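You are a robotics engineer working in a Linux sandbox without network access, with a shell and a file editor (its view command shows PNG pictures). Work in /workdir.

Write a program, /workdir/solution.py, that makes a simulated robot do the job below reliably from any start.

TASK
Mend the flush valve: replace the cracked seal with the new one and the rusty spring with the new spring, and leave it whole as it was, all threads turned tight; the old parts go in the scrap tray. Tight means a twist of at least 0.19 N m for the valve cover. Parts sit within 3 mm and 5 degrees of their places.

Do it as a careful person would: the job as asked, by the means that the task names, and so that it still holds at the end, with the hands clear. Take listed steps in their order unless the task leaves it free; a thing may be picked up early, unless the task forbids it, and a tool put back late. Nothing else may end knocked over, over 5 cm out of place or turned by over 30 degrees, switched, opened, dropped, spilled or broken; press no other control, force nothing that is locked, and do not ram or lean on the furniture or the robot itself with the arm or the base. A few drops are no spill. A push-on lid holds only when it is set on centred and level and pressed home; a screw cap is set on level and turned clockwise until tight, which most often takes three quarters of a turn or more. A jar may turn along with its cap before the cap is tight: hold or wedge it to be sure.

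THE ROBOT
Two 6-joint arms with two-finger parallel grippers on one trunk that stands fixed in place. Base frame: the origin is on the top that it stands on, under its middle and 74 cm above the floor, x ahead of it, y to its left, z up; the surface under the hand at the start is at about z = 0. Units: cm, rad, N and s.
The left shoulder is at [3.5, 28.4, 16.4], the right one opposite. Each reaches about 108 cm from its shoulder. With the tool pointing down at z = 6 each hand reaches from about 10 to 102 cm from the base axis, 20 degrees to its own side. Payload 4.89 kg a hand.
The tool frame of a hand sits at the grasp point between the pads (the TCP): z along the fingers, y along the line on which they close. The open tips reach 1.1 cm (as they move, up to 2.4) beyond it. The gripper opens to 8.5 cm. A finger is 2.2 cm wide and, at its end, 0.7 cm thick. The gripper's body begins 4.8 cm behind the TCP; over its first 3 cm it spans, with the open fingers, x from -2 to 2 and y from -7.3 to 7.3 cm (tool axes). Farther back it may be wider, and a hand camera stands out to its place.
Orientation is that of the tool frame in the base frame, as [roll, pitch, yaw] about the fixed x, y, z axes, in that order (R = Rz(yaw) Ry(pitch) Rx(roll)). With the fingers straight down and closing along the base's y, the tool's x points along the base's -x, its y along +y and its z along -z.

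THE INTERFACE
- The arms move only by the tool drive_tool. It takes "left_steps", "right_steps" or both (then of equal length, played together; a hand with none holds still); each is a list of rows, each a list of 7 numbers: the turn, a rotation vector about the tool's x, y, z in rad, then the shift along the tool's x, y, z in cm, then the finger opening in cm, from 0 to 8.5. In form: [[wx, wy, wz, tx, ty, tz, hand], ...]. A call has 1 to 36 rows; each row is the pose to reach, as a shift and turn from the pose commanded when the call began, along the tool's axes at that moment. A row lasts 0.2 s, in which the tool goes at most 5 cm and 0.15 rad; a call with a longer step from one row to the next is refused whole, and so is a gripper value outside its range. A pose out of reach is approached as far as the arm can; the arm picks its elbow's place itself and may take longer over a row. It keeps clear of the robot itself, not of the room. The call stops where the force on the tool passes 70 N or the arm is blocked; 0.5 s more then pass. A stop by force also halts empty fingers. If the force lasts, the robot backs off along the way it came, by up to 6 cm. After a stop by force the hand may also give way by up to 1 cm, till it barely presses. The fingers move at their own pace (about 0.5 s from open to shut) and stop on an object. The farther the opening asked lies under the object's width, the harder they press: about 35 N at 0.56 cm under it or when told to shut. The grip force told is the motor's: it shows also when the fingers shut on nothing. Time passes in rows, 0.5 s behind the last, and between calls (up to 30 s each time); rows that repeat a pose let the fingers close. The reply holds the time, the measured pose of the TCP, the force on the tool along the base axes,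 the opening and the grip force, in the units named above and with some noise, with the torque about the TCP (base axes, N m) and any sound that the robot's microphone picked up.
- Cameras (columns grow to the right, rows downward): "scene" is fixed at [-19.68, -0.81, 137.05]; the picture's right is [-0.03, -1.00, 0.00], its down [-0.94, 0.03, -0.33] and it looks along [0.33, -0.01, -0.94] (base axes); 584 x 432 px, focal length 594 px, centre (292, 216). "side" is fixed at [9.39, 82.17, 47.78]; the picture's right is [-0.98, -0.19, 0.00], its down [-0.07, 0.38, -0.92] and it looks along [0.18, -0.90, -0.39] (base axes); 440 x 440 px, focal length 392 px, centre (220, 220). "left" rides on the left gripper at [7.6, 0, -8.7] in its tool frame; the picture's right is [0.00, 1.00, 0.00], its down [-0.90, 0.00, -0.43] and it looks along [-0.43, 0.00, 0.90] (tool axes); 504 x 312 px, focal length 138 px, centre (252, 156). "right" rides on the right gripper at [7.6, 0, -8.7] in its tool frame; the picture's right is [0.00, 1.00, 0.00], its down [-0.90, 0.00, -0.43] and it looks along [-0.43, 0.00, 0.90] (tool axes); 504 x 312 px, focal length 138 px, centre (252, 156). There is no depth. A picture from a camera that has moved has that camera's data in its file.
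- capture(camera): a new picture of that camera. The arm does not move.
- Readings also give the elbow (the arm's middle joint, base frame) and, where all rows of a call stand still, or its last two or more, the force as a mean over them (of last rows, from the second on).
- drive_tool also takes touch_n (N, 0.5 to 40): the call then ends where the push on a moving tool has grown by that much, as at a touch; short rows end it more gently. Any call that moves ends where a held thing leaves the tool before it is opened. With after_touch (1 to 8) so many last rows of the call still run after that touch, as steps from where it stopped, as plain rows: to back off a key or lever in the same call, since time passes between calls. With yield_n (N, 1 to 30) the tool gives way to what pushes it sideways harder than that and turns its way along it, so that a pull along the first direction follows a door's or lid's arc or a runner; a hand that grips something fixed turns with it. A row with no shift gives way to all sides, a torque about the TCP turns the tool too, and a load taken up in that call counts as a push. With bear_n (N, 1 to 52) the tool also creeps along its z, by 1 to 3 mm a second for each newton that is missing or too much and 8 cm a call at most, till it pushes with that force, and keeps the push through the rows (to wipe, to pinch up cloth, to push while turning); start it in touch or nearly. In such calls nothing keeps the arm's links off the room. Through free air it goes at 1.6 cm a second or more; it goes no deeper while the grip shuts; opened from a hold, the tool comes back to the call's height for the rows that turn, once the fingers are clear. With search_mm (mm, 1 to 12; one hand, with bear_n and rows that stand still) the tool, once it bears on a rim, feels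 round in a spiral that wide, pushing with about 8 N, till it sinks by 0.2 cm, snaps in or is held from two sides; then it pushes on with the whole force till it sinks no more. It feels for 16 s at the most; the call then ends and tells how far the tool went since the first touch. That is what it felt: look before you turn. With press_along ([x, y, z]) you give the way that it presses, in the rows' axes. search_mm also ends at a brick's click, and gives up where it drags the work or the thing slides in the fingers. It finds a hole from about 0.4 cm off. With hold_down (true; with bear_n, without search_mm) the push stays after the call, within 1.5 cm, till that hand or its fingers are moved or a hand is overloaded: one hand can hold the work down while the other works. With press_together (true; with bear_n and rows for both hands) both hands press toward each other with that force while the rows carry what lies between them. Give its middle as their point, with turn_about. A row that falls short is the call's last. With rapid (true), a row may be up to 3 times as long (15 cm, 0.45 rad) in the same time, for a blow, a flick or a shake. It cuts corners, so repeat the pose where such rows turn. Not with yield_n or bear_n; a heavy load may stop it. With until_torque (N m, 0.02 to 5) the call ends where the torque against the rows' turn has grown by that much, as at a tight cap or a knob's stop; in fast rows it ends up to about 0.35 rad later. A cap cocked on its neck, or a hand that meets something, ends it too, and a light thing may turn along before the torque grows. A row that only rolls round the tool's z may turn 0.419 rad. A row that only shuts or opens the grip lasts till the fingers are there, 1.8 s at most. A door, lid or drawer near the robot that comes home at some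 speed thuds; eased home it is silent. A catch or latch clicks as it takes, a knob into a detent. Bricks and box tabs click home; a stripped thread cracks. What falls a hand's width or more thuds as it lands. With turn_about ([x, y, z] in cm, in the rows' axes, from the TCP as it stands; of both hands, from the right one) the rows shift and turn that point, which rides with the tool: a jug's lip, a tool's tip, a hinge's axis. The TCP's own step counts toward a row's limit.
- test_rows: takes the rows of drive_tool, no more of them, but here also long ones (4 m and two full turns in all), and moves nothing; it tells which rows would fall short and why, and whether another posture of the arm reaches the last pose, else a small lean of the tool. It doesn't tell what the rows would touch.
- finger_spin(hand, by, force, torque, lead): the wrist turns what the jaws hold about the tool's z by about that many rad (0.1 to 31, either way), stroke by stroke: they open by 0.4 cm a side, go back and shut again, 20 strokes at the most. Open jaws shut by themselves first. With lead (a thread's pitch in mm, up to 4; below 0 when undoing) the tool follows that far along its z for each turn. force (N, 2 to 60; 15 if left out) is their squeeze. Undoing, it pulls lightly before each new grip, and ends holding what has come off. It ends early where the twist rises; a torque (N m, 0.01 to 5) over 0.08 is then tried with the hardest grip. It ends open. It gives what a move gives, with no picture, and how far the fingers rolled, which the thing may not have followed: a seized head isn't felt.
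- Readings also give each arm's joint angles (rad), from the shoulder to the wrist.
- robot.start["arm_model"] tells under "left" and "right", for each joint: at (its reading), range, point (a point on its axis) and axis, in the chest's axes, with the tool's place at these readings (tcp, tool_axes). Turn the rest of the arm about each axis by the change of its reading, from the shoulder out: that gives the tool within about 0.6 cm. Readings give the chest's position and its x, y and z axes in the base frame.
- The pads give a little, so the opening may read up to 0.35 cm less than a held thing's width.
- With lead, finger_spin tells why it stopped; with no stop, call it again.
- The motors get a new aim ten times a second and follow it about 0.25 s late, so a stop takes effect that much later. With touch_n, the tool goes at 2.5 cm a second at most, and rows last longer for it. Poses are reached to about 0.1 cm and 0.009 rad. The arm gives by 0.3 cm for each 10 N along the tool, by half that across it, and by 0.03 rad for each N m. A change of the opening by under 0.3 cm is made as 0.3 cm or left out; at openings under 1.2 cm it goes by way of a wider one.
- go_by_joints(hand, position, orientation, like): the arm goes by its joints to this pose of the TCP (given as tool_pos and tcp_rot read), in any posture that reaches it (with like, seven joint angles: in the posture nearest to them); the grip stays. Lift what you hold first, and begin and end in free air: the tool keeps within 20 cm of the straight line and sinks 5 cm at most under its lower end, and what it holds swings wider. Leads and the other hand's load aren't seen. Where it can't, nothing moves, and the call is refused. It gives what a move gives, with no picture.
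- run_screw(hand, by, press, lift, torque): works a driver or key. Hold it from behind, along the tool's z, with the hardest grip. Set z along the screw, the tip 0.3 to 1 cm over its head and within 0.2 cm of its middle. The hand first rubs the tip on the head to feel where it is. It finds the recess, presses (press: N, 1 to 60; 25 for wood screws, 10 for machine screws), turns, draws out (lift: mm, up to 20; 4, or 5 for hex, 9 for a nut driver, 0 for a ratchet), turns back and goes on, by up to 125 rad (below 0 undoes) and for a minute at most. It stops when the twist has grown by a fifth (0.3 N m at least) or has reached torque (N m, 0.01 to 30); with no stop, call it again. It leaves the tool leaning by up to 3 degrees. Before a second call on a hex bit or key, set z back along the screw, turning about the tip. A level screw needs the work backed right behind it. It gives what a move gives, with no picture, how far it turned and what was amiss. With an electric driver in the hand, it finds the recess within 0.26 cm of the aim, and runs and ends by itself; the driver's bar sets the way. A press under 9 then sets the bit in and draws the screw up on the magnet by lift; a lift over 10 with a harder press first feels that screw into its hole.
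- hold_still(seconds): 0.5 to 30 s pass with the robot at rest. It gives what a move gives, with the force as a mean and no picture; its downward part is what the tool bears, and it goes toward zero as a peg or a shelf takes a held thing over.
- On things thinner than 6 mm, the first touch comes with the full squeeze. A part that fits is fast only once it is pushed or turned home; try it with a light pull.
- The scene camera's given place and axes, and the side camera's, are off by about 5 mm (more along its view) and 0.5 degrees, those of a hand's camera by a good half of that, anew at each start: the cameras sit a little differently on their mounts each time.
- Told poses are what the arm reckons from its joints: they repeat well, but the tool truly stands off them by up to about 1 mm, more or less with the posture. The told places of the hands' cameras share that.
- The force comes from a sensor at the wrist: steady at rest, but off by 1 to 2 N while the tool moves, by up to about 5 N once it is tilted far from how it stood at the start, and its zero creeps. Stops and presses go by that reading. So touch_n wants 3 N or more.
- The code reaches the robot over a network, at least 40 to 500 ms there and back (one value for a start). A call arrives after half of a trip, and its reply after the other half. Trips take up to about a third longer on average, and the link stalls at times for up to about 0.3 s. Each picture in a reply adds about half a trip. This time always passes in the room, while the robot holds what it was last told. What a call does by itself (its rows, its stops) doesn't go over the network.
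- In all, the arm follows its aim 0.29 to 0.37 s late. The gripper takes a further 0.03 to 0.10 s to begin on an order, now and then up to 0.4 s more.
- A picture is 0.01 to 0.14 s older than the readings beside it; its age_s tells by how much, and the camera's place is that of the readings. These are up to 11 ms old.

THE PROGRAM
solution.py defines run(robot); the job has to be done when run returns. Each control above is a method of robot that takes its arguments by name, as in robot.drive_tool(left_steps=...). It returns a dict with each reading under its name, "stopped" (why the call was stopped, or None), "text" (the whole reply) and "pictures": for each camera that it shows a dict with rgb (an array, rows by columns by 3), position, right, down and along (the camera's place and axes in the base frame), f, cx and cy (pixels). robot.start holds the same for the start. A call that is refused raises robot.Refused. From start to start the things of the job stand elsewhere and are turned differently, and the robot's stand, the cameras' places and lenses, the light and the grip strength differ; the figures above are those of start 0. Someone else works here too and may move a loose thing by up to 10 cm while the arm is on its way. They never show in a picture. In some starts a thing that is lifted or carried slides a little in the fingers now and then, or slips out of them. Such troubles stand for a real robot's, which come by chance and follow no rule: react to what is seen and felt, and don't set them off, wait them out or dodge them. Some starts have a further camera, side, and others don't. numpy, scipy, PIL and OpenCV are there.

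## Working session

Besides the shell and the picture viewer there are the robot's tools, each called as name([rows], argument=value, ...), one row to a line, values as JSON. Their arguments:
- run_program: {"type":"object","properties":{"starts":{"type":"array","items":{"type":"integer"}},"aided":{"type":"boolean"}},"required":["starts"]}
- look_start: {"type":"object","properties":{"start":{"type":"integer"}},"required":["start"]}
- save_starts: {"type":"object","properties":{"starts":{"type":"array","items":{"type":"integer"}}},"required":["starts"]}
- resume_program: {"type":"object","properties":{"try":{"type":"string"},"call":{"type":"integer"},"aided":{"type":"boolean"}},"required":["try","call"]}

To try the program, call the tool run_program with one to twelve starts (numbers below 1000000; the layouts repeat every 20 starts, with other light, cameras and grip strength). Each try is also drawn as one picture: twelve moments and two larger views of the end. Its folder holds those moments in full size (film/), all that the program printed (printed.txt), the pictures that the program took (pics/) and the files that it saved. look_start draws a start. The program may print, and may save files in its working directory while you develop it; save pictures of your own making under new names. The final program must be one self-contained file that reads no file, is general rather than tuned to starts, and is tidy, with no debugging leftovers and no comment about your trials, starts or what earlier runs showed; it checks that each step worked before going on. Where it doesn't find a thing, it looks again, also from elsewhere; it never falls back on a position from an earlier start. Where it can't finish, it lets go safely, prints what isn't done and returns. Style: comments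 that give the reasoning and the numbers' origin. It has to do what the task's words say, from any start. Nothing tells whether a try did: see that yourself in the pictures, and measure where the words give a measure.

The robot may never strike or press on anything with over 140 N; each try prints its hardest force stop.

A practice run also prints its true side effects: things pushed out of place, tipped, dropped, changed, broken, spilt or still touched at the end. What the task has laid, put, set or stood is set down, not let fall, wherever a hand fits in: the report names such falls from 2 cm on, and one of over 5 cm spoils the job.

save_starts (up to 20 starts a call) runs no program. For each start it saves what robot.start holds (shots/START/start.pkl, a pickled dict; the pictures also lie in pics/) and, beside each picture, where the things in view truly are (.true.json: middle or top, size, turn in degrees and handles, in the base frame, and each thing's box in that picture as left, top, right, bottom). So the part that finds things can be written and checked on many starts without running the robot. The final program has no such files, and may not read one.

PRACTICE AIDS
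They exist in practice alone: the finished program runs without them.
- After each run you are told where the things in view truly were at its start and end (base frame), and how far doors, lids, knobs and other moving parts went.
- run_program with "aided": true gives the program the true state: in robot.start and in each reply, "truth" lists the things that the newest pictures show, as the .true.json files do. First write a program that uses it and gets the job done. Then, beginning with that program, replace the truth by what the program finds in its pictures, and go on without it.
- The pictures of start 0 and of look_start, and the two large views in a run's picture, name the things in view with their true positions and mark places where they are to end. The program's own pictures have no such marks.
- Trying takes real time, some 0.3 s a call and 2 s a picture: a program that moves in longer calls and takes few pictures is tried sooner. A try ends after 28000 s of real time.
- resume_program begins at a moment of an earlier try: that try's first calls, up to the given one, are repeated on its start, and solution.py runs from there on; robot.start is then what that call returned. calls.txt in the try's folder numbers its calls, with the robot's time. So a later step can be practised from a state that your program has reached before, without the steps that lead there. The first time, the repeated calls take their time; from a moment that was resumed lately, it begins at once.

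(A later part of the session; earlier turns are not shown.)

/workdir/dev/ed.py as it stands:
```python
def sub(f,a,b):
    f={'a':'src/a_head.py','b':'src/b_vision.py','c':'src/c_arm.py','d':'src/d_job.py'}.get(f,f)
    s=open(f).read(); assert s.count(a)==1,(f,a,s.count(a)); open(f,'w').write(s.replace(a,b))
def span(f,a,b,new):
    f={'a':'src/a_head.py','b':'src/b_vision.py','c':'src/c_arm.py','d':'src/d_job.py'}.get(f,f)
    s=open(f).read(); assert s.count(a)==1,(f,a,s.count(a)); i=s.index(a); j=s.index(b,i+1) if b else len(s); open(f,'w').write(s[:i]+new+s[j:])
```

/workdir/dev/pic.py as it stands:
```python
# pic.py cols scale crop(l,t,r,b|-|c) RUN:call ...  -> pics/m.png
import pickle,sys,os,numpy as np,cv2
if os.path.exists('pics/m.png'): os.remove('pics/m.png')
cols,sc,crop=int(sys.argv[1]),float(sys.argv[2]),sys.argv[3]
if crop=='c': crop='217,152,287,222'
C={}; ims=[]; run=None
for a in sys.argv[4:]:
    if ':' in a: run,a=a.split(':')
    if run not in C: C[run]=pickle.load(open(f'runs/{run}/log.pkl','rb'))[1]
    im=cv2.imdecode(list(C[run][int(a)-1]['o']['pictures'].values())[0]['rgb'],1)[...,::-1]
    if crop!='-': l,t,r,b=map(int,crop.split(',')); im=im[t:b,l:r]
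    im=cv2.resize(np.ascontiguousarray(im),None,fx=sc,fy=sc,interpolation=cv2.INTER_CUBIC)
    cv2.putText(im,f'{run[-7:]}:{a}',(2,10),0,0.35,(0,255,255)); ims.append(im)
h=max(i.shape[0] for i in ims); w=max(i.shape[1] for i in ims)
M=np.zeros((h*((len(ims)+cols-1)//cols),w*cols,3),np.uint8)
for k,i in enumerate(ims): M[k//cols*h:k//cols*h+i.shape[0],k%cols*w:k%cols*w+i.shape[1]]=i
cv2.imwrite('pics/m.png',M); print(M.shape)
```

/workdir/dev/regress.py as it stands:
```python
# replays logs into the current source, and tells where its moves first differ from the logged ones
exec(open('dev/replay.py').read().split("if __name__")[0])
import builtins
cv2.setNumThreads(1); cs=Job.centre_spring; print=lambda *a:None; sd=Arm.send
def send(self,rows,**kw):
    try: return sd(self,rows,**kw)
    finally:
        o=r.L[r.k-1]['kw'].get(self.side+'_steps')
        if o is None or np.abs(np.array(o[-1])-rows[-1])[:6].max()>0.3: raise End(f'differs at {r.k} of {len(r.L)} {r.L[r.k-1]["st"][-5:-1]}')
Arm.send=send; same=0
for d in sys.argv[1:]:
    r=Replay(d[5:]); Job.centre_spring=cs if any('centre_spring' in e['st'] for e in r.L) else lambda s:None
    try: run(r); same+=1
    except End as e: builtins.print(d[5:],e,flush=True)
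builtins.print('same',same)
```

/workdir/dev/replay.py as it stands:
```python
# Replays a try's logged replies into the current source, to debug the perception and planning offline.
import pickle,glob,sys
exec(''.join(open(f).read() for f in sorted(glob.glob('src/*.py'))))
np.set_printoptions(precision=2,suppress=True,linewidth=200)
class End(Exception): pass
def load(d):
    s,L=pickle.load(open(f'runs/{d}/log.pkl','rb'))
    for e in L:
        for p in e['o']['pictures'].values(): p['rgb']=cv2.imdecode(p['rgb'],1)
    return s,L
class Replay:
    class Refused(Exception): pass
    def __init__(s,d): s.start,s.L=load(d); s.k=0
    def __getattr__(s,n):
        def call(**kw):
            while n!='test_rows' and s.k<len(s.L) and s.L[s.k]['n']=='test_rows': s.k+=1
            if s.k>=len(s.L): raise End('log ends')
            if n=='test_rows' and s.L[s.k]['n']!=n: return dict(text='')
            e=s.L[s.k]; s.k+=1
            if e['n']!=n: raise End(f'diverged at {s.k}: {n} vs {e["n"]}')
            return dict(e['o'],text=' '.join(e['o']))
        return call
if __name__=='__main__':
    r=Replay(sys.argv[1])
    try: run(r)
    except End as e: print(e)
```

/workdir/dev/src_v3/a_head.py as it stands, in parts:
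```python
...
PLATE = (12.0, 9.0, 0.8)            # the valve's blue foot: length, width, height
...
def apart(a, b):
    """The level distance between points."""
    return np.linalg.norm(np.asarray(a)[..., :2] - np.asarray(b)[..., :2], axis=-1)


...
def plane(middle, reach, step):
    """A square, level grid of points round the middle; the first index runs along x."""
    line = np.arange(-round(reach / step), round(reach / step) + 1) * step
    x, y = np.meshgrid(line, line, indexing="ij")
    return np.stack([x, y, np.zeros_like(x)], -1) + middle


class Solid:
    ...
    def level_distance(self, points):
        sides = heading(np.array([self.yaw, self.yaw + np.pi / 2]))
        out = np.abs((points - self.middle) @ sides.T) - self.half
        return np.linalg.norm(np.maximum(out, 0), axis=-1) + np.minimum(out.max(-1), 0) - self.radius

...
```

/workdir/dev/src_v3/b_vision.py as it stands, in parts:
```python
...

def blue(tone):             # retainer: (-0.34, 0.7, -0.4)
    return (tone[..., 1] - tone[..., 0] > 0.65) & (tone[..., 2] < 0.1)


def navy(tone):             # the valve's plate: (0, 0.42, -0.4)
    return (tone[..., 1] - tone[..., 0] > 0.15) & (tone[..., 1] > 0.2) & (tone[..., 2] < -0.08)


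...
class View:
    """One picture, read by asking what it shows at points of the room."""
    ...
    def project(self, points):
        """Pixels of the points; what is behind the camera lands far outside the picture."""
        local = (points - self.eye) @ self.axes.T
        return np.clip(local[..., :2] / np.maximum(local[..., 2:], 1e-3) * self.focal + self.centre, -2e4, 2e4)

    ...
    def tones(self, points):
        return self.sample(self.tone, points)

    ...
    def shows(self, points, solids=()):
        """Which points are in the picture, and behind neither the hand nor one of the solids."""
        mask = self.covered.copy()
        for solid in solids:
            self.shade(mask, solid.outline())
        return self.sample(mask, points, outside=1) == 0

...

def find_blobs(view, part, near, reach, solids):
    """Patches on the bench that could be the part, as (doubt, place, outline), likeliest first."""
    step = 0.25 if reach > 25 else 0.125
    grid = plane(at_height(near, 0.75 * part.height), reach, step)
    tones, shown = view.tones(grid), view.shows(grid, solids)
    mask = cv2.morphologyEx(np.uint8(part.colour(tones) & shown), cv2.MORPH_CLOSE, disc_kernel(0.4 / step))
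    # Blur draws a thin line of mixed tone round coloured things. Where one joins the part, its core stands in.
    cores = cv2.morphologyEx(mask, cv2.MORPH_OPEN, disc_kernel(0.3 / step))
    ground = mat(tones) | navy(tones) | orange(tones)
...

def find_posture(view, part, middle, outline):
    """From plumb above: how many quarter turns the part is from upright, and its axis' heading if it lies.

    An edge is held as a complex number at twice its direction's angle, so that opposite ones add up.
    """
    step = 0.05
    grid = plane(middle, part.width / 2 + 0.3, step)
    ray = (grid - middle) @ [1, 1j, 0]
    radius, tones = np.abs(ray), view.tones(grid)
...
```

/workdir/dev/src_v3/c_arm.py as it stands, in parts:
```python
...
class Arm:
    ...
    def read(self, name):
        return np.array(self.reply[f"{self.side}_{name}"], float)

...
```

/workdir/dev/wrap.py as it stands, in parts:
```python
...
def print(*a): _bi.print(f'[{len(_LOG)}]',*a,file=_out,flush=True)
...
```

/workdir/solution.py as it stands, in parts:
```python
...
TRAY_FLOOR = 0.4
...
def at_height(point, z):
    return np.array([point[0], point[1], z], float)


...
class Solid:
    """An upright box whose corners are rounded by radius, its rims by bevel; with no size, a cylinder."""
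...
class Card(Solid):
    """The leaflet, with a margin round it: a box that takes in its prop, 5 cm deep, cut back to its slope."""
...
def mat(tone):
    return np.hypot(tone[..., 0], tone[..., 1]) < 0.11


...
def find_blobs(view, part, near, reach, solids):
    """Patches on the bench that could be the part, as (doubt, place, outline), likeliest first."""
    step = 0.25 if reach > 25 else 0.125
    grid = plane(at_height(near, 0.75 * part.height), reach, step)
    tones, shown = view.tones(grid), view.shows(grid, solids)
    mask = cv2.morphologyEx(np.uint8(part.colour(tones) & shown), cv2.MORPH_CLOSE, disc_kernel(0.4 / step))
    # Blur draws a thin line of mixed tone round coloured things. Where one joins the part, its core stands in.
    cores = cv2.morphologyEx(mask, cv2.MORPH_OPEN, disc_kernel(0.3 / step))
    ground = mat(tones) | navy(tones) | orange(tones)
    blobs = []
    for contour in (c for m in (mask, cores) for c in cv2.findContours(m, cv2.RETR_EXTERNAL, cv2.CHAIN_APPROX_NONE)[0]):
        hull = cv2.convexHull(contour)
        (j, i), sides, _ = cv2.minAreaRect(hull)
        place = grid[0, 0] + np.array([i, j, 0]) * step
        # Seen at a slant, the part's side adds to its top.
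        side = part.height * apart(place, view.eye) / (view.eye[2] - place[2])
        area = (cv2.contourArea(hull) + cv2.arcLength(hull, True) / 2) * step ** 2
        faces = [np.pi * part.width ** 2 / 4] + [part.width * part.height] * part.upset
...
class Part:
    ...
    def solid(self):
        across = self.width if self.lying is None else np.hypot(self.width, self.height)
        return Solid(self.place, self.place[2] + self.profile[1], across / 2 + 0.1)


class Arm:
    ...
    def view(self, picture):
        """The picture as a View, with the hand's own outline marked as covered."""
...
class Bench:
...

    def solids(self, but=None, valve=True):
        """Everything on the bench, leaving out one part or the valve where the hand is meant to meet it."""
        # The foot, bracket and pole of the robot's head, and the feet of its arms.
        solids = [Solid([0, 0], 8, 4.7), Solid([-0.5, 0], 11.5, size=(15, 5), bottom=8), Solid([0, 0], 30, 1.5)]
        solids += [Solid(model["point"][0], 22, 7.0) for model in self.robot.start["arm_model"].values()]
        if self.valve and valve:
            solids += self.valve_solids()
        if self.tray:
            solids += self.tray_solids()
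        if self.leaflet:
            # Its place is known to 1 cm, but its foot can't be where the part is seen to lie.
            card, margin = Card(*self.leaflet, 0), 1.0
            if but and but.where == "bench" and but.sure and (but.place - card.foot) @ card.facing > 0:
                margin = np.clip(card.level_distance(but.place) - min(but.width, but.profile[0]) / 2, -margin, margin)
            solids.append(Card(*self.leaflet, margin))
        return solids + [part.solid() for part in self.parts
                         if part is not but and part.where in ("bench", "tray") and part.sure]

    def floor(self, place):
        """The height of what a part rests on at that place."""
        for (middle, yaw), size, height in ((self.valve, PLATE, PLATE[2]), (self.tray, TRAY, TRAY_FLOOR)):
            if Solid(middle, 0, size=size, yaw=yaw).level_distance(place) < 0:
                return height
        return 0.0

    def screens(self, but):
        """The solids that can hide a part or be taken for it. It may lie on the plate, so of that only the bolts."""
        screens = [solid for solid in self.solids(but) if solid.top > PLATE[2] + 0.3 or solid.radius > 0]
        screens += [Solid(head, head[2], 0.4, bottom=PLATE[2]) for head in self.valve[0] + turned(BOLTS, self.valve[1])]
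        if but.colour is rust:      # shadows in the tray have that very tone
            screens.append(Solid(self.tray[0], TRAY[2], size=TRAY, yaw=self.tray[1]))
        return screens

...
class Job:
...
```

```bash
cd /workdir && cp dev/final_v3.py solution.py; cut -c1-150 runs/034_start2008/log.txt; for s in 92 200 202 108; do grep Setback runs/034_start$s/log.txt; done
```

```text
[35] The push button is on the bench.
[67] The valve cover is on the bench.
[80] The spring retainer is on the bench.
[125] The rusty spring is in the tray.
[138] The strainer is on the bench.
[151] The piston is on the bench.
[174] The cracked seal is in the tray.
[199] The new seal is on the stem.
[223] The piston is on the stem.
[233] Setback: the strainer isn't where it was.
[256] Setback: the strainer isn't where it was.
[332] Setback: the strainer is nowhere to be seen.
[406] Setback: the strainer is nowhere to be seen.
[429] Setback: the strainer isn't where it was.
[500] Setback: the strainer is nowhere to be seen.
[500] Giving up: the strainer can't be brought to the stem.
[505] Not done: the strainer to the stem, the new spring to the stem, the spring retainer to the stem, the valve cover to the stem, the push button to
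[179] Setback: the left hand has no room to grip the new seal.
[238] Setback: the new spring isn't where it was.
[162] Setback: the new seal isn't where it was.
```

```bash
cd /workdir && python dev/show.py 034_start2008 224 335 strainer | grep capture | cut -c1-130 | head -24; timeout 250 python dev/blobs.py 034_start2008 233 275 | cut -c1-220 | head -70
```

```text
228 capture left attempt/fetch/locate/look_down/look strainer(16.0 -20.1 0.6)16
233 capture left attempt/fetch/pick_up/look strainer(14.3 -28.8 0.6)7
239 capture left attempt/fetch/locate/look_down/look strainer(14.3 -28.8 0.6)7
244 capture left attempt/fetch/locate/leads/look_down/look strainer(14.3 -28.8 0.6)7
245 capture scene attempt/fetch/locate/leads/fixed_views strainer(14.3 -28.8 0.6)7
246 capture side attempt/fetch/locate/leads/fixed_views strainer(14.3 -28.8 0.6)7
251 capture left attempt/fetch/locate/look_down/look strainer(14.3 -28.8 0.6)7
256 capture left attempt/fetch/pick_up/look strainer(14.3 -28.8 0.6)7
264 capture left attempt/fetch/locate/look_down/look strainer(14.3 -28.8 0.6)7
269 capture left attempt/fetch/locate/leads/look_down/look strainer(14.3 -28.8 0.6)7
270 capture scene attempt/fetch/locate/leads/fixed_views strainer(14.3 -28.8 0.6)7
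271 capture side attempt/fetch/locate/leads/fixed_views strainer(14.3 -28.8 0.6)7
276 capture left attempt/fetch/locate/look_down/look strainer(14.3 -28.8 0.6)7
281 capture left attempt/fetch/locate/leads/sweep/look_down/look strainer(14.3 -28.8 0.6)7
282 capture scene attempt/fetch/locate/leads/fixed_views strainer(14.3 -28.8 0.6)7
283 capture side attempt/fetch/locate/leads/fixed_views strainer(14.3 -28.8 0.6)7
288 capture left attempt/fetch/locate/leads/sweep/look_down/look strainer(14.3 -28.8 0.6)7
289 capture scene attempt/fetch/locate/leads/fixed_views strainer(14.3 -28.8 0.6)7
290 capture side attempt/fetch/locate/leads/fixed_views strainer(14.3 -28.8 0.6)7
295 capture left attempt/fetch/locate/leads/sweep/look_down/look strainer(14.3 -28.8 0.6)7
296 capture scene attempt/fetch/locate/leads/fixed_views strainer(14.3 -28.8 0.6)7
297 capture side attempt/fetch/locate/leads/fixed_views strainer(14.3 -28.8 0.6)7
302 capture left attempt/fetch/locate/leads/sweep/look_down/look strainer(14.3 -28.8 0.6)7
303 capture scene attempt/fetch/locate/leads/fixed_views strainer(14.3 -28.8 0.6)7
233 strainer eye [ 17.63 -19.99  16.73] near [ 15.9  -20.04] 8 shown 1.0 mask 0.0
[('push button', array([18.99, 14.08,  0.  ]), True), ('valve cover', array([35.1 , 10.05,  0.  ]), True), ('spring retainer', array([ 31.05, -10.97,   0.  ]), True), ('strainer', array([ 15.9 , -20.04,   0.  ]), True), 
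239 strainer eye [ 15.64 -19.92  24.95] near [ 15.9  -20.04] 13 shown 0.67 mask 0.0
239 strainer eye [ 15.64 -19.92  24.95] near [ 15.9  -20.04] 14 shown 0.67 mask 0.0
244 strainer eye [ 15.82 -19.89  33.82] near [ 15.9  -20.04] 24 shown 1.0 mask 0.02
    [ 15.53 -29.04] misfit 15.03 sides [0. 0.] area 0.0
    [ 15.4  -29.35] misfit 5.37 sides [0.12 0.  ] area 0.0
    [ 13.34 -27.66] misfit 2.88 sides [0.56 0.28] area 0.2
246 strainer eye [  7.2   11.13 103.73] near [19.28  0.01] 55 shown 1.0 mask 0.0
246 strainer eye [  40.56 -105.02   41.66] near [19.28  0.01] 55 shown 1.0 mask 0.82
    [ 14.66 -28.62] misfit 0 sides [2.75 2.75] area 7.3
      alone 0.52 contrast 0.51
    [ 14.66 -28.62] misfit 0 sides [2.75 2.75] area 7.3
251 strainer eye [ 14.32 -28.44  24.82] near [ 15.9  -20.04] 13 shown 1.0 mask 0.85
    [ 14.22 -28.79] misfit 0.02 sides [2.92 2.92] area 7.5
      alone 1.0 contrast 0.84
    [ 14.22 -28.79] misfit 0.02 sides [2.92 2.92] area 7.5
251 strainer eye [ 14.32 -28.44  24.82] near [ 14.66 -28.62] 14 shown 1.0 mask 0.85
    [ 14.21 -28.76] misfit 0.04 sides [2.97 2.95] area 7.6
      alone 1.0 contrast 0.84
    [ 14.21 -28.76] misfit 0.04 sides [2.97 2.95] area 7.6
251 strainer eye [ 14.32 -28.44  24.82] near [ 14.21 -28.76] 8 shown 1.0 mask 0.84
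    [ 14.14 -28.76] misfit 0.01 sides [2.88 3.  ] area 7.5
      alone 1.0 contrast 0.84
    [ 14.14 -28.76] misfit 0.01 sides [2.88 3.  ] area 7.4
256 strainer eye [ 21.02 -26.81  16.26] near [ 14.18 -28.76] 8 shown 1.0 mask 0.0
264 strainer eye [ 20.78 -28.66  24.93] near [ 14.18 -28.76] 14 shown 1.0 mask 0.01
    [ 15.43 -28.88] misfit 3.98 sides [0.5 0. ] area 0.1
    [ 12.87 -28.13] misfit 5.37 sides [0.12 0.  ] area 0.0
269 strainer eye [ 14.16 -28.63  33.75] near [ 14.18 -28.76] 24 shown 1.0 mask 0.08
    [ 15.56 -29.01] misfit 15.03 sides [0. 0.] area 0.0
    [ 15.43 -29.26] misfit 15.03 sides [0. 0.] area 0.0
    [ 15.31 -29.51] misfit 15.03 sides [0. 0.] area 0.0
    [ 13.58 -28.01] misfit 1.33 sides [1.56 0.59] area 0.9
271 strainer eye [  7.2   11.13 103.73] near [19.28  0.01] 55 shown 1.0 mask 0.0
271 strainer eye [  40.56 -105.02   41.66] near [19.28  0.01] 55 shown 1.0 mask 0.78
    [ 14.63 -28.67] misfit 0 sides [2.68 2.57] area 6.7
      alone 0.56 contrast 0.52
    [ 14.59 -28.68] misfit 0 sides [2.65 2.47] area 6.6
```

```bash
cd /workdir && python dev/pic.py 3 1.1 - 034_start2008:233 244 251 256 264 269; cat > /tmp/t.py <<'EOF'
exec(open('dev/replay.py').read().split("if __name__")[0])
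s,L=load('034_start2008'); p=np.array([14.3,-28.8,1.1])
for k,e in enumerate(L,1):
    if k<233 or e['n']!='capture': continue
    v=View(list(e['o']['pictures'].values())[0]); g=plane(p,3,0.1); r=apart(g,p)
    if not v.shows(g).all(): continue
    t=v.tones(g); print(k,e['kw']['camera'],v.eye,np.median(t[(r>0.7)&(r<1.2)],0),np.median(t[(r>2.3)&(r<3)],0))
    if k>300: break
EOF
timeout 100 python /tmp/t.py
```

```text
(686, 1662, 3)
233 left [ 17.94 -20.16  17.  ] [ 0.2   0.09 -0.03] [-0.03 -0.07 -0.64]
239 left [ 15.95 -20.09  25.22] [ 0.2   0.09 -0.  ] [-0.02 -0.06 -0.61]
244 left [ 15.85 -20.08  34.22] [0.23 0.12 0.08] [ 0.01 -0.03 -0.51]
245 scene [  7.2   11.13 103.73] [-0.01  0.01 -0.59] [-0.    0.04 -0.49]
246 side [  40.56 -105.02   41.66] [0.19 0.12 0.19] [ 0.07  0.05 -0.23]
251 left [ 14.63 -28.61  25.09] [0.22 0.1  0.23] [-0.   -0.05 -0.36]
256 left [ 21.42 -26.88  16.43] [ 0.2   0.09 -0.15] [-0.02 -0.06 -0.72]
264 left [ 21.09 -28.83  25.2 ] [0.2  0.09 0.08] [-0.01 -0.06 -0.5 ]
269 left [ 14.14 -28.82  34.15] [0.24 0.11 0.1 ] [ 0.02 -0.02 -0.47]
270 scene [  7.2   11.13 103.73] [-0.01  0.01 -0.52] [ 0.    0.03 -0.42]
271 side [  40.56 -105.02   41.66] [0.2  0.11 0.14] [ 0.07  0.04 -0.27]
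281 left [24.9  -0.02 42.12] [ 0.23  0.11 -0.02] [ 0.   -0.05 -0.64]
282 scene [  7.2   11.13 103.73] [-0.    0.01 -0.64] [ 0.    0.03 -0.53]
283 side [  40.56 -105.02   41.66] [0.19 0.11 0.09] [ 0.07  0.04 -0.3 ]
289 scene [  7.2   11.13 103.73] [-0.01  0.03 -0.57] [-0.    0.04 -0.48]
290 side [  40.56 -105.02   41.66] [0.2  0.13 0.2 ] [ 0.07  0.05 -0.22]
296 scene [  7.2   11.13 103.73] [ 0.    0.03 -0.64] [ 0.01  0.04 -0.52]
297 side [  40.56 -105.02   41.66] [ 0.19  0.1  -0.01] [ 0.06  0.02 -0.49]
303 scene [  7.2   11.13 103.73] [-0.    0.04 -0.53] [ 0.01  0.05 -0.42]
```

View /workdir/pics/m.png

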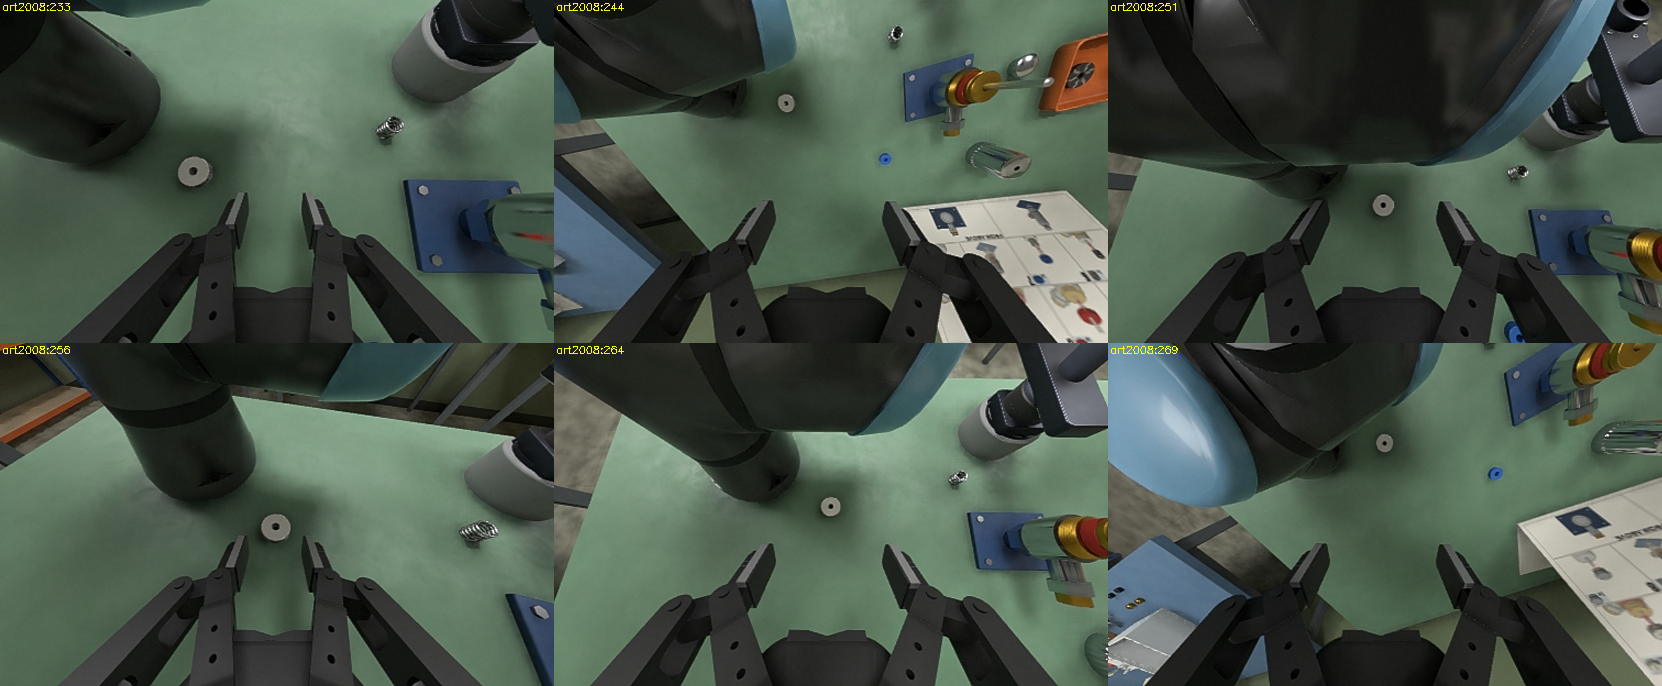

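```bash
cd /workdir && cmp solution.py dev/final_v3.py && diff -r src dev/src_v3 && python - <<'EOF'
exec(open('dev/ed.py').read())
sub('b','''    tones, shown = view.tones(grid), view.shows(grid, solids)
    mask =''','''    tones, shown = view.tones(grid), view.shows(grid, solids)
    # An arm's shadow takes up to 0.7 off the light, so light is reckoned from the mat close by.
    bare = np.float32(mat(tones) & shown)
    light, share = (cv2.GaussianBlur(image, (0, 0), 1.5 / step) for image in (bare * tones[..., 2], bare))
    tones[..., 2] -= light / (share + 0.01)
    mask =''')
EOF
cat > dev/detect.py <<'EOF'
# detection of parts on the bench in all logged hand pictures: the source before (dev/src_v3) and now
import sys,collections
exec(open('dev/replay.py').read().split("if __name__")[0])
cv2.setNumThreads(1)
O={}; exec(''.join(open(f).read() for f in sorted(glob.glob('dev/src_v3/*.py'))),O)
C=collections.Counter(); miss=[]
for d in sys.argv[2:]:
    try: r=Replay(d[5:])
    except Exception: continue
    j=Job(r); P={p.name:p for p in j.bench.parts}; A={a.side:a for a in(j.arm,j.idle)}
    T0={t['name']:t for t in r.start.get('truth',[])}
    if 'valve cover' not in T0 or 'scrap' not in T0: continue
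    j.bench.valve=(at_height(T0['valve cover']['centre'],0),np.pi/2); j.bench.tray=(at_height(T0['scrap']['top'],0),np.pi/2)
    for k,e in enumerate(r.L,1):
        if e['n']!='capture' or e['kw']['camera'] not in A: continue
        a=A[e['kw']['camera']]; a.reply=r.L[k-2]['o']
        try: v=a.view(e['o']['pictures'][a.side])
        except Exception: continue
        TT=[t for t in e['o'].get('truth',[]) if t['name'] in P and t['centre'][2]<4.5]
        for t in TT:
            p=P[t['name']]; c=np.array(t['centre']); p.upset=t.get('tilt',0)>20
            if j.bench.floor(c)==TRAY_FLOOR or apart(c,v.eye)>0.6*(v.eye[2]-p.height): continue
            S=j.bench.screens(p)+[Solid(o['centre'],P[o['name']].height,P[o['name']].width/2) for o in TT if o is not t]
            if not v.shows(plane(c,p.width/2+0.3,0.3),S).all(): continue
            B=[f(v,p,c,13,S) for f in(O['find_blobs'],find_blobs)]
            res=tuple(any(apart(b[1],c)<1.5 for b in bl) for bl in B)
            C[p.name,res]+=1
            for i,bl in enumerate(B): C[p.name,'false%d'%i]+=any(apart(b[1],c)>3 for b in bl)
            if not res[1]: miss.append(f'{d[5:]}:{k} {p.name} {c} old={res[0]}')
pickle.dump((C,miss),open(sys.argv[1],'wb'))
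EOF
(timeout 560 python dev/detect.py /tmp/d1.pkl runs/01[789]_* runs/020_* &); timeout 560 python dev/detect.py /tmp/d2.pkl runs/021_* runs/029_* runs/03[04]_*; sleep 10; cat > /tmp/dd.py <<'EOF'
import pickle
(a,m),(b,n)=[pickle.load(open(f'/tmp/d{k}.pkl','rb')) for k in(1,2)]
C=a+b
for name in sorted({k[0] for k in C}): print(name,{str(k[1]).replace('True','T').replace('False','F'):v for k,v in C.items() if k[0]==name})
print(len(m+n)); print('\n'.join((m+n)[:40]))
EOF
python /tmp/dd.py
```

```text
cracked seal {'(T, T)': 23, 'false0': 4, 'false1': 4, '(F, F)': 12}
new seal {'(T, T)': 712, 'false0': 1, 'false1': 1, '(F, F)': 1}
new spring {'(T, T)': 826, 'false0': 266, 'false1': 265, '(F, F)': 30, '(T, F)': 3}
piston {'(T, T)': 353}
push button {'(T, T)': 972, 'false0': 183, 'false1': 177, '(F, F)': 23}
rusty spring {'(T, T)': 7}
spring retainer {'(T, T)': 605, 'false0': 1, 'false1': 1, '(F, F)': 20, '(T, F)': 1}
strainer {'(T, T)': 398, 'false0': 24, 'false1': 45, '(F, T)': 16}
valve cover {'(T, T)': 285, 'false0': 192, 'false1': 192, '(F, F)': 22}
112
017_start1:193 spring retainer [ 22.1 -19.    0.5] old=False
017_start12:171 spring retainer [18.  18.1  0.5] old=False
017_start4:213 push button [ 12.1 -14.4   1.6] old=False
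017_start6:171 valve cover [ 41.6 -23.5   4.2] old=False
017_start6:196 valve cover [ 41.6 -23.5   4.2] old=False
018_start33:247 valve cover [ 41.1 -34.9   4.2] old=False
018_start35:10 new seal [ 5.  11.4  0.5] old=False
019_start28:65 new spring [ 9.  -7.3  1. ] old=False
019_start28:76 new spring [ 9.  -7.3  1. ] old=False
019_start28:95 new spring [ 9.  -7.3  1. ] old=False
019_start28:106 new spring [ 9.  -7.3  1. ] old=False
019_start28:117 new spring [ 9.  -7.3  1. ] old=False
019_start28:148 new spring [ 9.  -7.3  1. ] old=False
019_start28:169 new spring [ 9.  -7.3  1. ] old=False
019_start28:190 new spring [ 9.  -7.3  1. ] old=False
019_start28:256 spring retainer [21.  13.   0.5] old=False
019_start28:401 valve cover [ 35.  -15.    4.2] old=False
019_start32:170 spring retainer [21.  18.   0.5] old=False
019_start40:95 spring retainer [17.  13.1  0.5] old=False
019_start40:120 spring retainer [17.  13.1  0.5] old=False
019_start46:172 spring retainer [19.6  5.   0.5] old=False
020_start48:65 new spring [ 9.  -7.3  1. ] old=False
020_start48:76 new spring [ 9.  -7.3  1. ] old=False
020_start48:95 new spring [ 9.  -7.3  1. ] old=False
020_start48:106 new spring [ 9.  -7.3  1. ] old=False
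020_start48:148 new spring [ 9.  -7.3  1. ] old=False
020_start48:170 new spring [ 9.  -7.3  1. ] old=False
020_start48:191 new spring [ 9.  -7.3  1. ] old=False
020_start48:243 new spring [ 9.  -7.3  1. ] old=False
020_start52:284 spring retainer [20.1 18.1  0.5] old=False
020_start52:393 spring retainer [20.1 18.1  0.5] old=False
020_start52:452 spring retainer [20.1 18.1  0.5] old=False
020_start52:553 spring retainer [20.1 18.1  0.5] old=False
021_start48:65 new spring [ 9.  -7.3  1. ] old=False
021_start48:76 new spring [ 9.  -7.3  1. ] old=False
021_start48:95 new spring [ 9.  -7.3  1. ] old=False
021_start48:106 new spring [ 9.  -7.3  1. ] old=False
021_start48:117 new spring [ 9.  -7.3  1. ] old=False
021_start48:152 new spring [ 9.  -7.3  1. ] old=False
021_start48:332 valve cover [42.  -8.8  4.2] old=False
```

```bash
cd /workdir && cat > /tmp/mm.py <<'EOF'
exec(open('dev/replay.py').read().split("if __name__")[0])
import re
(a,m),(b,n)=[pickle.load(open(f'/tmp/d{k}.pkl','rb')) for k in(1,2)]
seen={}; ims=[]; cache={}
for line in m+n:
    d,k,name,c,old=re.match(r'(\S+):(\d+) (.*) \[(.*)\] old=(.*)',line).groups(); c=np.array(c.split(),float)
    key=(name,tuple(c.round()),old)
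    seen[key]=seen.get(key,0)+1
    if seen[key]>1: continue
    if d not in cache: cache={d:pickle.load(open(f'runs/{d}/log.pkl','rb'))[1]}
    p=dict(list(cache[d][int(k)-1]['o']['pictures'].values())[0]); p['rgb']=cv2.imdecode(p['rgb'],1); v=View(p)
    im=cv2.getRectSubPix(p['rgb'],(56,56),tuple(map(float,v.project(c))))[...,::-1]
    im=cv2.resize(np.ascontiguousarray(im),None,fx=3,fy=3,interpolation=cv2.INTER_CUBIC)
    cv2.putText(im,f'{d[1:3]}/{d[9:]}:{k} {old[0]}',(2,10),0,0.4,(0,255,255)); cv2.putText(im,f'{name[-8:]} {apart(c,v.eye):.0f}/{v.eye[2]:.0f}',(2,160),0,0.4,(0,255,255)); ims.append(im)
cols=9; M=np.zeros((168*-(-len(ims)//cols),168*cols,3),np.uint8)
for k,i in enumerate(ims): M[k//cols*168:k//cols*168+168,k%cols*168:k%cols*168+168]=i
cv2.imwrite('pics/m.png',M); print(len(ims))
EOF
timeout 300 python /tmp/mm.py
```

```text
33
```

View /workdir/pics/m.png

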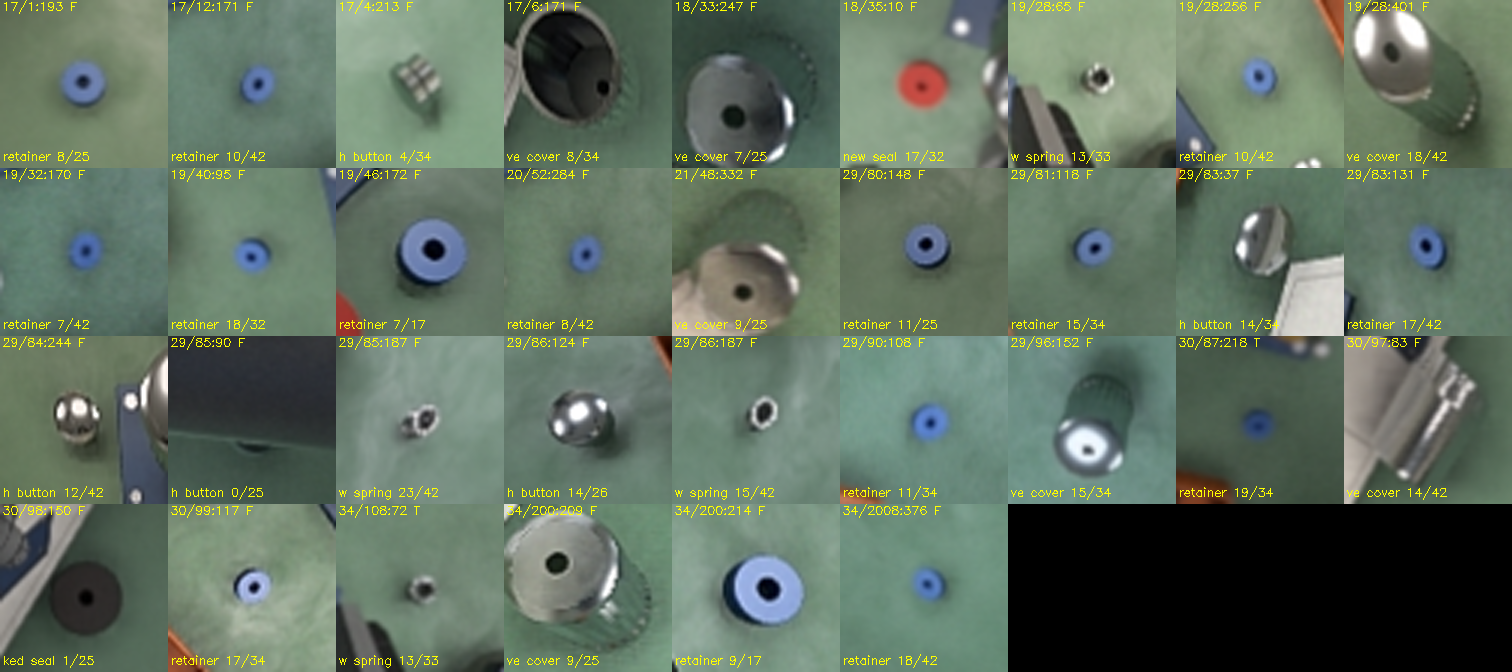

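```bash
cd /workdir && cat > dev/collect.py <<'EOF'
# gathers (view, part, truth, screens) cases from the logs, for quick tests of find_blobs
import sys
src=open('dev/detect.py').read()
i=src.index("            B=[f("); src=src[:i]+"            miss.append((d[5:],k,dict(e['o']['pictures'][a.side],rgb=cv2.imencode('.png',e['o']['pictures'][a.side]['rgb'])[1]) if last!=(d,k) else None,cv2.imencode('.png',v.covered)[1],p.name,p.upset,c,S,j.bench.valve[0])); last=(d,k)\npickle.dump(miss,open(sys.argv[1],'wb'))\n"
last=None; exec(src)
EOF
(timeout 400 python dev/collect.py /tmp/c1.pkl runs/01[789]_* runs/020_* &); timeout 400 python dev/collect.py /tmp/c2.pkl runs/021_* runs/029_* runs/03[04]_*; sleep 8
cat > dev/cases.py <<'EOF'
exec(open('dev/replay.py').read().split("if __name__")[0])
import collections
cv2.setNumThreads(1)
P={p.name:p for p in Job(Replay('030_start92')).bench.parts}
def cases(names=None,files=(1,2)):
    for f in files:
        for d,k,pic,cov,name,upset,c,S,valve in pickle.load(open(f'/tmp/c{f}.pkl','rb')):
            if pic: cur,v=pic,None
            if names and name not in names: continue
            if v is None: v=View(dict(cur,rgb=cv2.imdecode(cur['rgb'],1))); v.covered=cv2.imdecode(cov,0); v.pic=cur
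            P[name].upset=upset
            yield d,k,v,P[name],c,S,valve
EOF
cat > /tmp/t.py <<'EOF'
exec(open('dev/cases.py').read())
R=[];N=[]
def comp(v,grid,step):
    t=v.tones(grid); bare=np.float32(mat(t)&v.shows(grid))
    l,s=(cv2.GaussianBlur(i,(0,0),1.5/step) for i in(bare*t[...,2],bare)); t[...,2]-=l/(s+.01); return t
for d,k,v,p,c,S,valve in cases(['spring retainer']):
    g=plane(at_height(c,1),5,0.125); r=apart(g,c); R.append(np.median(comp(v,g,.125)[(r>.6)&(r<1.05)],0))
    g=plane(at_height(valve,.8),10,.25); m=v.shows(g,S)&(Solid(valve,0,size=PLATE,yaw=np.pi/2).level_distance(g)<-0.7)
    if m.sum()>100: t=comp(v,g,.25)[m]; N.append(t[navy(t)][::10])
R=np.array(R);N=np.vstack(N); e1=np.arange(0,1.5,.1); e2=np.arange(-1.2,.7,.15)
for A,n in((R,1),(N,len(N)/1000)):
    H=np.histogram2d(A[:,2],A[:,1]-A[:,0],bins=[e2,e1])[0]; print('     ',' '.join(f'{x:4.1f}' for x in e1[:-1]))
    for a,row in zip(e2,H): print(f'{a:5.2f}',' '.join(f'{int(np.ceil(x/n)):4d}' if x else '   .' for x in row))
EOF
timeout 300 python /tmp/t.py
```

```text
       0.0  0.1  0.2  0.3  0.4  0.5  0.6  0.7  0.8  0.9  1.0  1.1  1.2  1.3
-1.20    .    .    .    .    .    .    .    .    .    .    .    .    .    .
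-1.05    .    .    .    .    .    .    .    .    .    .    .    .    .    .
-0.90    .    .    1    .    .    .    .    .    .    .    .    .    .    .
-0.75    .    .    .    .    .    .    .    .    .    .    .    .    .    .
-0.60    .    .    .    .    .    .    .    .    .    .    .    .    .    .
-0.45    .    .    .    .    .    .    .    .    5   18    .    .    .    .
-0.30    .    .    .    .    .    1    9   56  191  239   16    .    .    .
-0.15    .    .    .    .    3   12   20   39    8    4    .    .    .    .
-0.00    .    .    .    .    1    .    .    .    .    .    .    .    .    .
 0.15    .    .    .    3    .    .    .    .    .    .    .    .    .    .
 0.30    .    .    .    .    .    .    .    .    .    .    .    .    .    .
 0.45    .    .    .    .    .    .    .    .    .    .    .    .    .    .
       0.0  0.1  0.2  0.3  0.4  0.5  0.6  0.7  0.8  0.9  1.0  1.1  1.2  1.3
-1.20    .    .    .    .    .    .    .    .    .    .    .    .    .    .
-1.05    .    .    .    .    1    .    .    .    .    .    .    .    .    .
-0.90    .    .    .    1    4    4    1    .    .    .    .    .    .    .
-0.75    .    .    .    2   27   24    2    .    .    .    .    .    .    .
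-0.60    .    .    1   18   55   61    4    .    .    .    .    .    .    .
-0.45    .    1    6  114  215  143    6    .    .    .    .    .    .    .
-0.30    .    2   74  169   32    6    2    .    .    .    .    .    .    .
-0.15    .    2   27   13    1    .    .    .    .    .    .    .    .    .
-0.00    .    .    .    .    .    .    .    .    .    .    .    .    .    .
 0.15    .    .    .    .    .    .    .    .    .    .    .    .    .    .
 0.30    .    .    .    .    .    .    .    .    .    .    .    .    .    .
 0.45    .    .    .    .    .    .    .    .    .    .    .    .    .    .
```

```bash
cd /workdir && python - <<'EOF'
exec(open('dev/ed.py').read())
span('a','def blue(tone)','def navy','''def blue(tone):             # retainer: (-0.3, 0.6, -0.2); a sheen adds as much light as it takes hue
    return tone[..., 1] - tone[..., 0] + np.clip(tone[..., 2], -0.35, 0.05) > 0.3


''') if 'def blue' in open('src/a_head.py').read() else span('b','def blue(tone)','def navy','''def blue(tone):             # retainer: (-0.3, 0.6, -0.2); a sheen adds as much light as it takes hue
    return tone[..., 1] - tone[..., 0] + np.clip(tone[..., 2], -0.35, 0.05) > 0.3


''')
EOF
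cat > dev/detect2.py <<'EOF'
exec(open('dev/cases.py').read())
import inspect
src=open('src/b_vision.py').read(); f=src[src.index('def find_blobs'):src.index('def find_posture')]
exec(f.replace('def find_blobs','def other').replace("(bare * tones[..., 2], bare))","(bare[...,None] * tones, bare))").replace("tones[..., 2] -= light / (share + 0.01)","tones -= light / (share[...,None] + 0.01)"))
C=collections.Counter(); miss=[]
for d,k,v,p,c,S,valve in cases(None,[int(sys.argv[1])]):
    B=[f(v,p,c,13,S) for f in(find_blobs,other)]
    res=tuple(any(apart(b[1],c)<1.5 for b in bl) for bl in B); C[p.name,res]+=1
    for i,bl in enumerate(B): C[p.name,'false%d'%i]+=any(apart(b[1],c)>3 for b in bl)
    if not res[1]: miss.append(f'{d}:{k} {p.name} {c} old={res[0]}')
pickle.dump((C,miss),open(f'/tmp/d{sys.argv[1]}.pkl','wb'))
EOF
(timeout 560 python dev/detect2.py 1 &); timeout 560 python dev/detect2.py 2; sleep 8; python /tmp/dd.py | head -10
```

```text
cracked seal {'(T, T)': 23, 'false0': 4, 'false1': 4, '(F, F)': 12}
new seal {'(T, T)': 712, 'false0': 1, 'false1': 1, '(F, T)': 1}
new spring {'(T, T)': 826, 'false0': 265, 'false1': 208, '(F, T)': 33}
piston {'(T, T)': 353}
push button {'(T, T)': 972, 'false0': 177, 'false1': 121, '(F, T)': 4, '(F, F)': 19}
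rusty spring {'(T, T)': 7}
spring retainer {'(T, T)': 625, 'false0': 2, 'false1': 2, '(F, T)': 1}
strainer {'(T, T)': 414, 'false0': 45, 'false1': 45}
valve cover {'(T, T)': 283, 'false0': 192, 'false1': 186, '(F, F)': 19, '(T, F)': 2, '(F, T)': 3}
52
```

```bash
cd /workdir && python - <<'EOF'
exec(open('dev/ed.py').read())
span('b',"    # An arm's shadow takes",'    mask =','''    # An arm's shadow takes up to 0.7 off the light and a sheen pales the hue, so the mat close by is the standard.
    bare = np.float32(mat(tones) & shown)
    local, share = (cv2.GaussianBlur(image, (0, 0), 1.5 / step) for image in (bare[..., None] * tones, bare))
    tones -= local / (share[..., None] + 0.01)
''')
EOF
python /tmp/dd.py | tail -n +11 | sed 's/:[0-9]* / /' | sort | uniq -c; timeout 300 python /tmp/mm.py
```

```text
      2 017_start6 valve cover [ 41.6 -23.5   4.2] old=False
      2 017_start6 valve cover [ 41.6 -23.5   4.2] old=True
      1 018_start33 valve cover [ 41.1 -34.9   4.2] old=False
      3 021_start48 valve cover [42.  -8.8  4.2] old=False
     18 029_start83 push button [34.5 10.1  1.2] old=False
      1 029_start85 push button [ 19.2 -45.3   1.2] old=False
     13 030_start97 valve cover [ 41.9 -17.3   2.8] old=False
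8
```

View /workdir/pics/m.png

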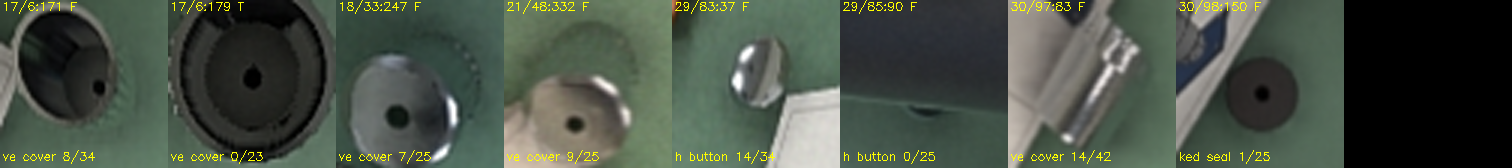

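```bash
cd /workdir && python - <<'EOF'
exec(open('dev/ed.py').read())
span('d','''            # Its place is known to 1 cm''','''        return solids + [part.solid()''','''            solids.append(self.card(but))
''')
sub('d','''    def solids(self, but=None, valve=True):''','''    def card(self, part):
        """The leaflet. Its place is known to 1 cm, but it can't be where the part is seen to lie."""
        card, margin = Card(*self.leaflet, 0), 1.0
        if part and part.where == "bench" and part.sure and (part.place - card.foot) @ card.facing > 0:
            # On its side, a part overhangs the slope: its middle comes within tan(30 degrees) radii of the foot.
            nearest = part.width / 2 if part.lying is None else min(0.58 * part.width, part.height) / 2
            margin = np.clip(card.level_distance(part.place) - nearest, -margin, margin)
        return Card(*self.leaflet, margin)

    def solids(self, but=None, valve=True):''')
EOF
awk 'length>120{print FILENAME": "FNR}' src/*.py; (timeout 400 python dev/regress.py runs/034_start{92,108,200,202} > /tmp/a.txt &) ; timeout 400 python dev/regress.py runs/034_start{209,216,2002,2008}; sleep 5; cat /tmp/a.txt; cat src/*.py dev/wrap.py > solution.py
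```

```text
034_start209 differs at 65 of 365 ['attempt', 'park', 'approach', 'move']
034_start2002 differs at 65 of 369 ['attempt', 'park', 'approach', 'move']
034_start2008 differs at 242 of 505 ['leads', 'look_down', 'approach', 'move']
same 1
034_start108 differs at 227 of 371 ['locate', 'look_down', 'approach', 'move']
```

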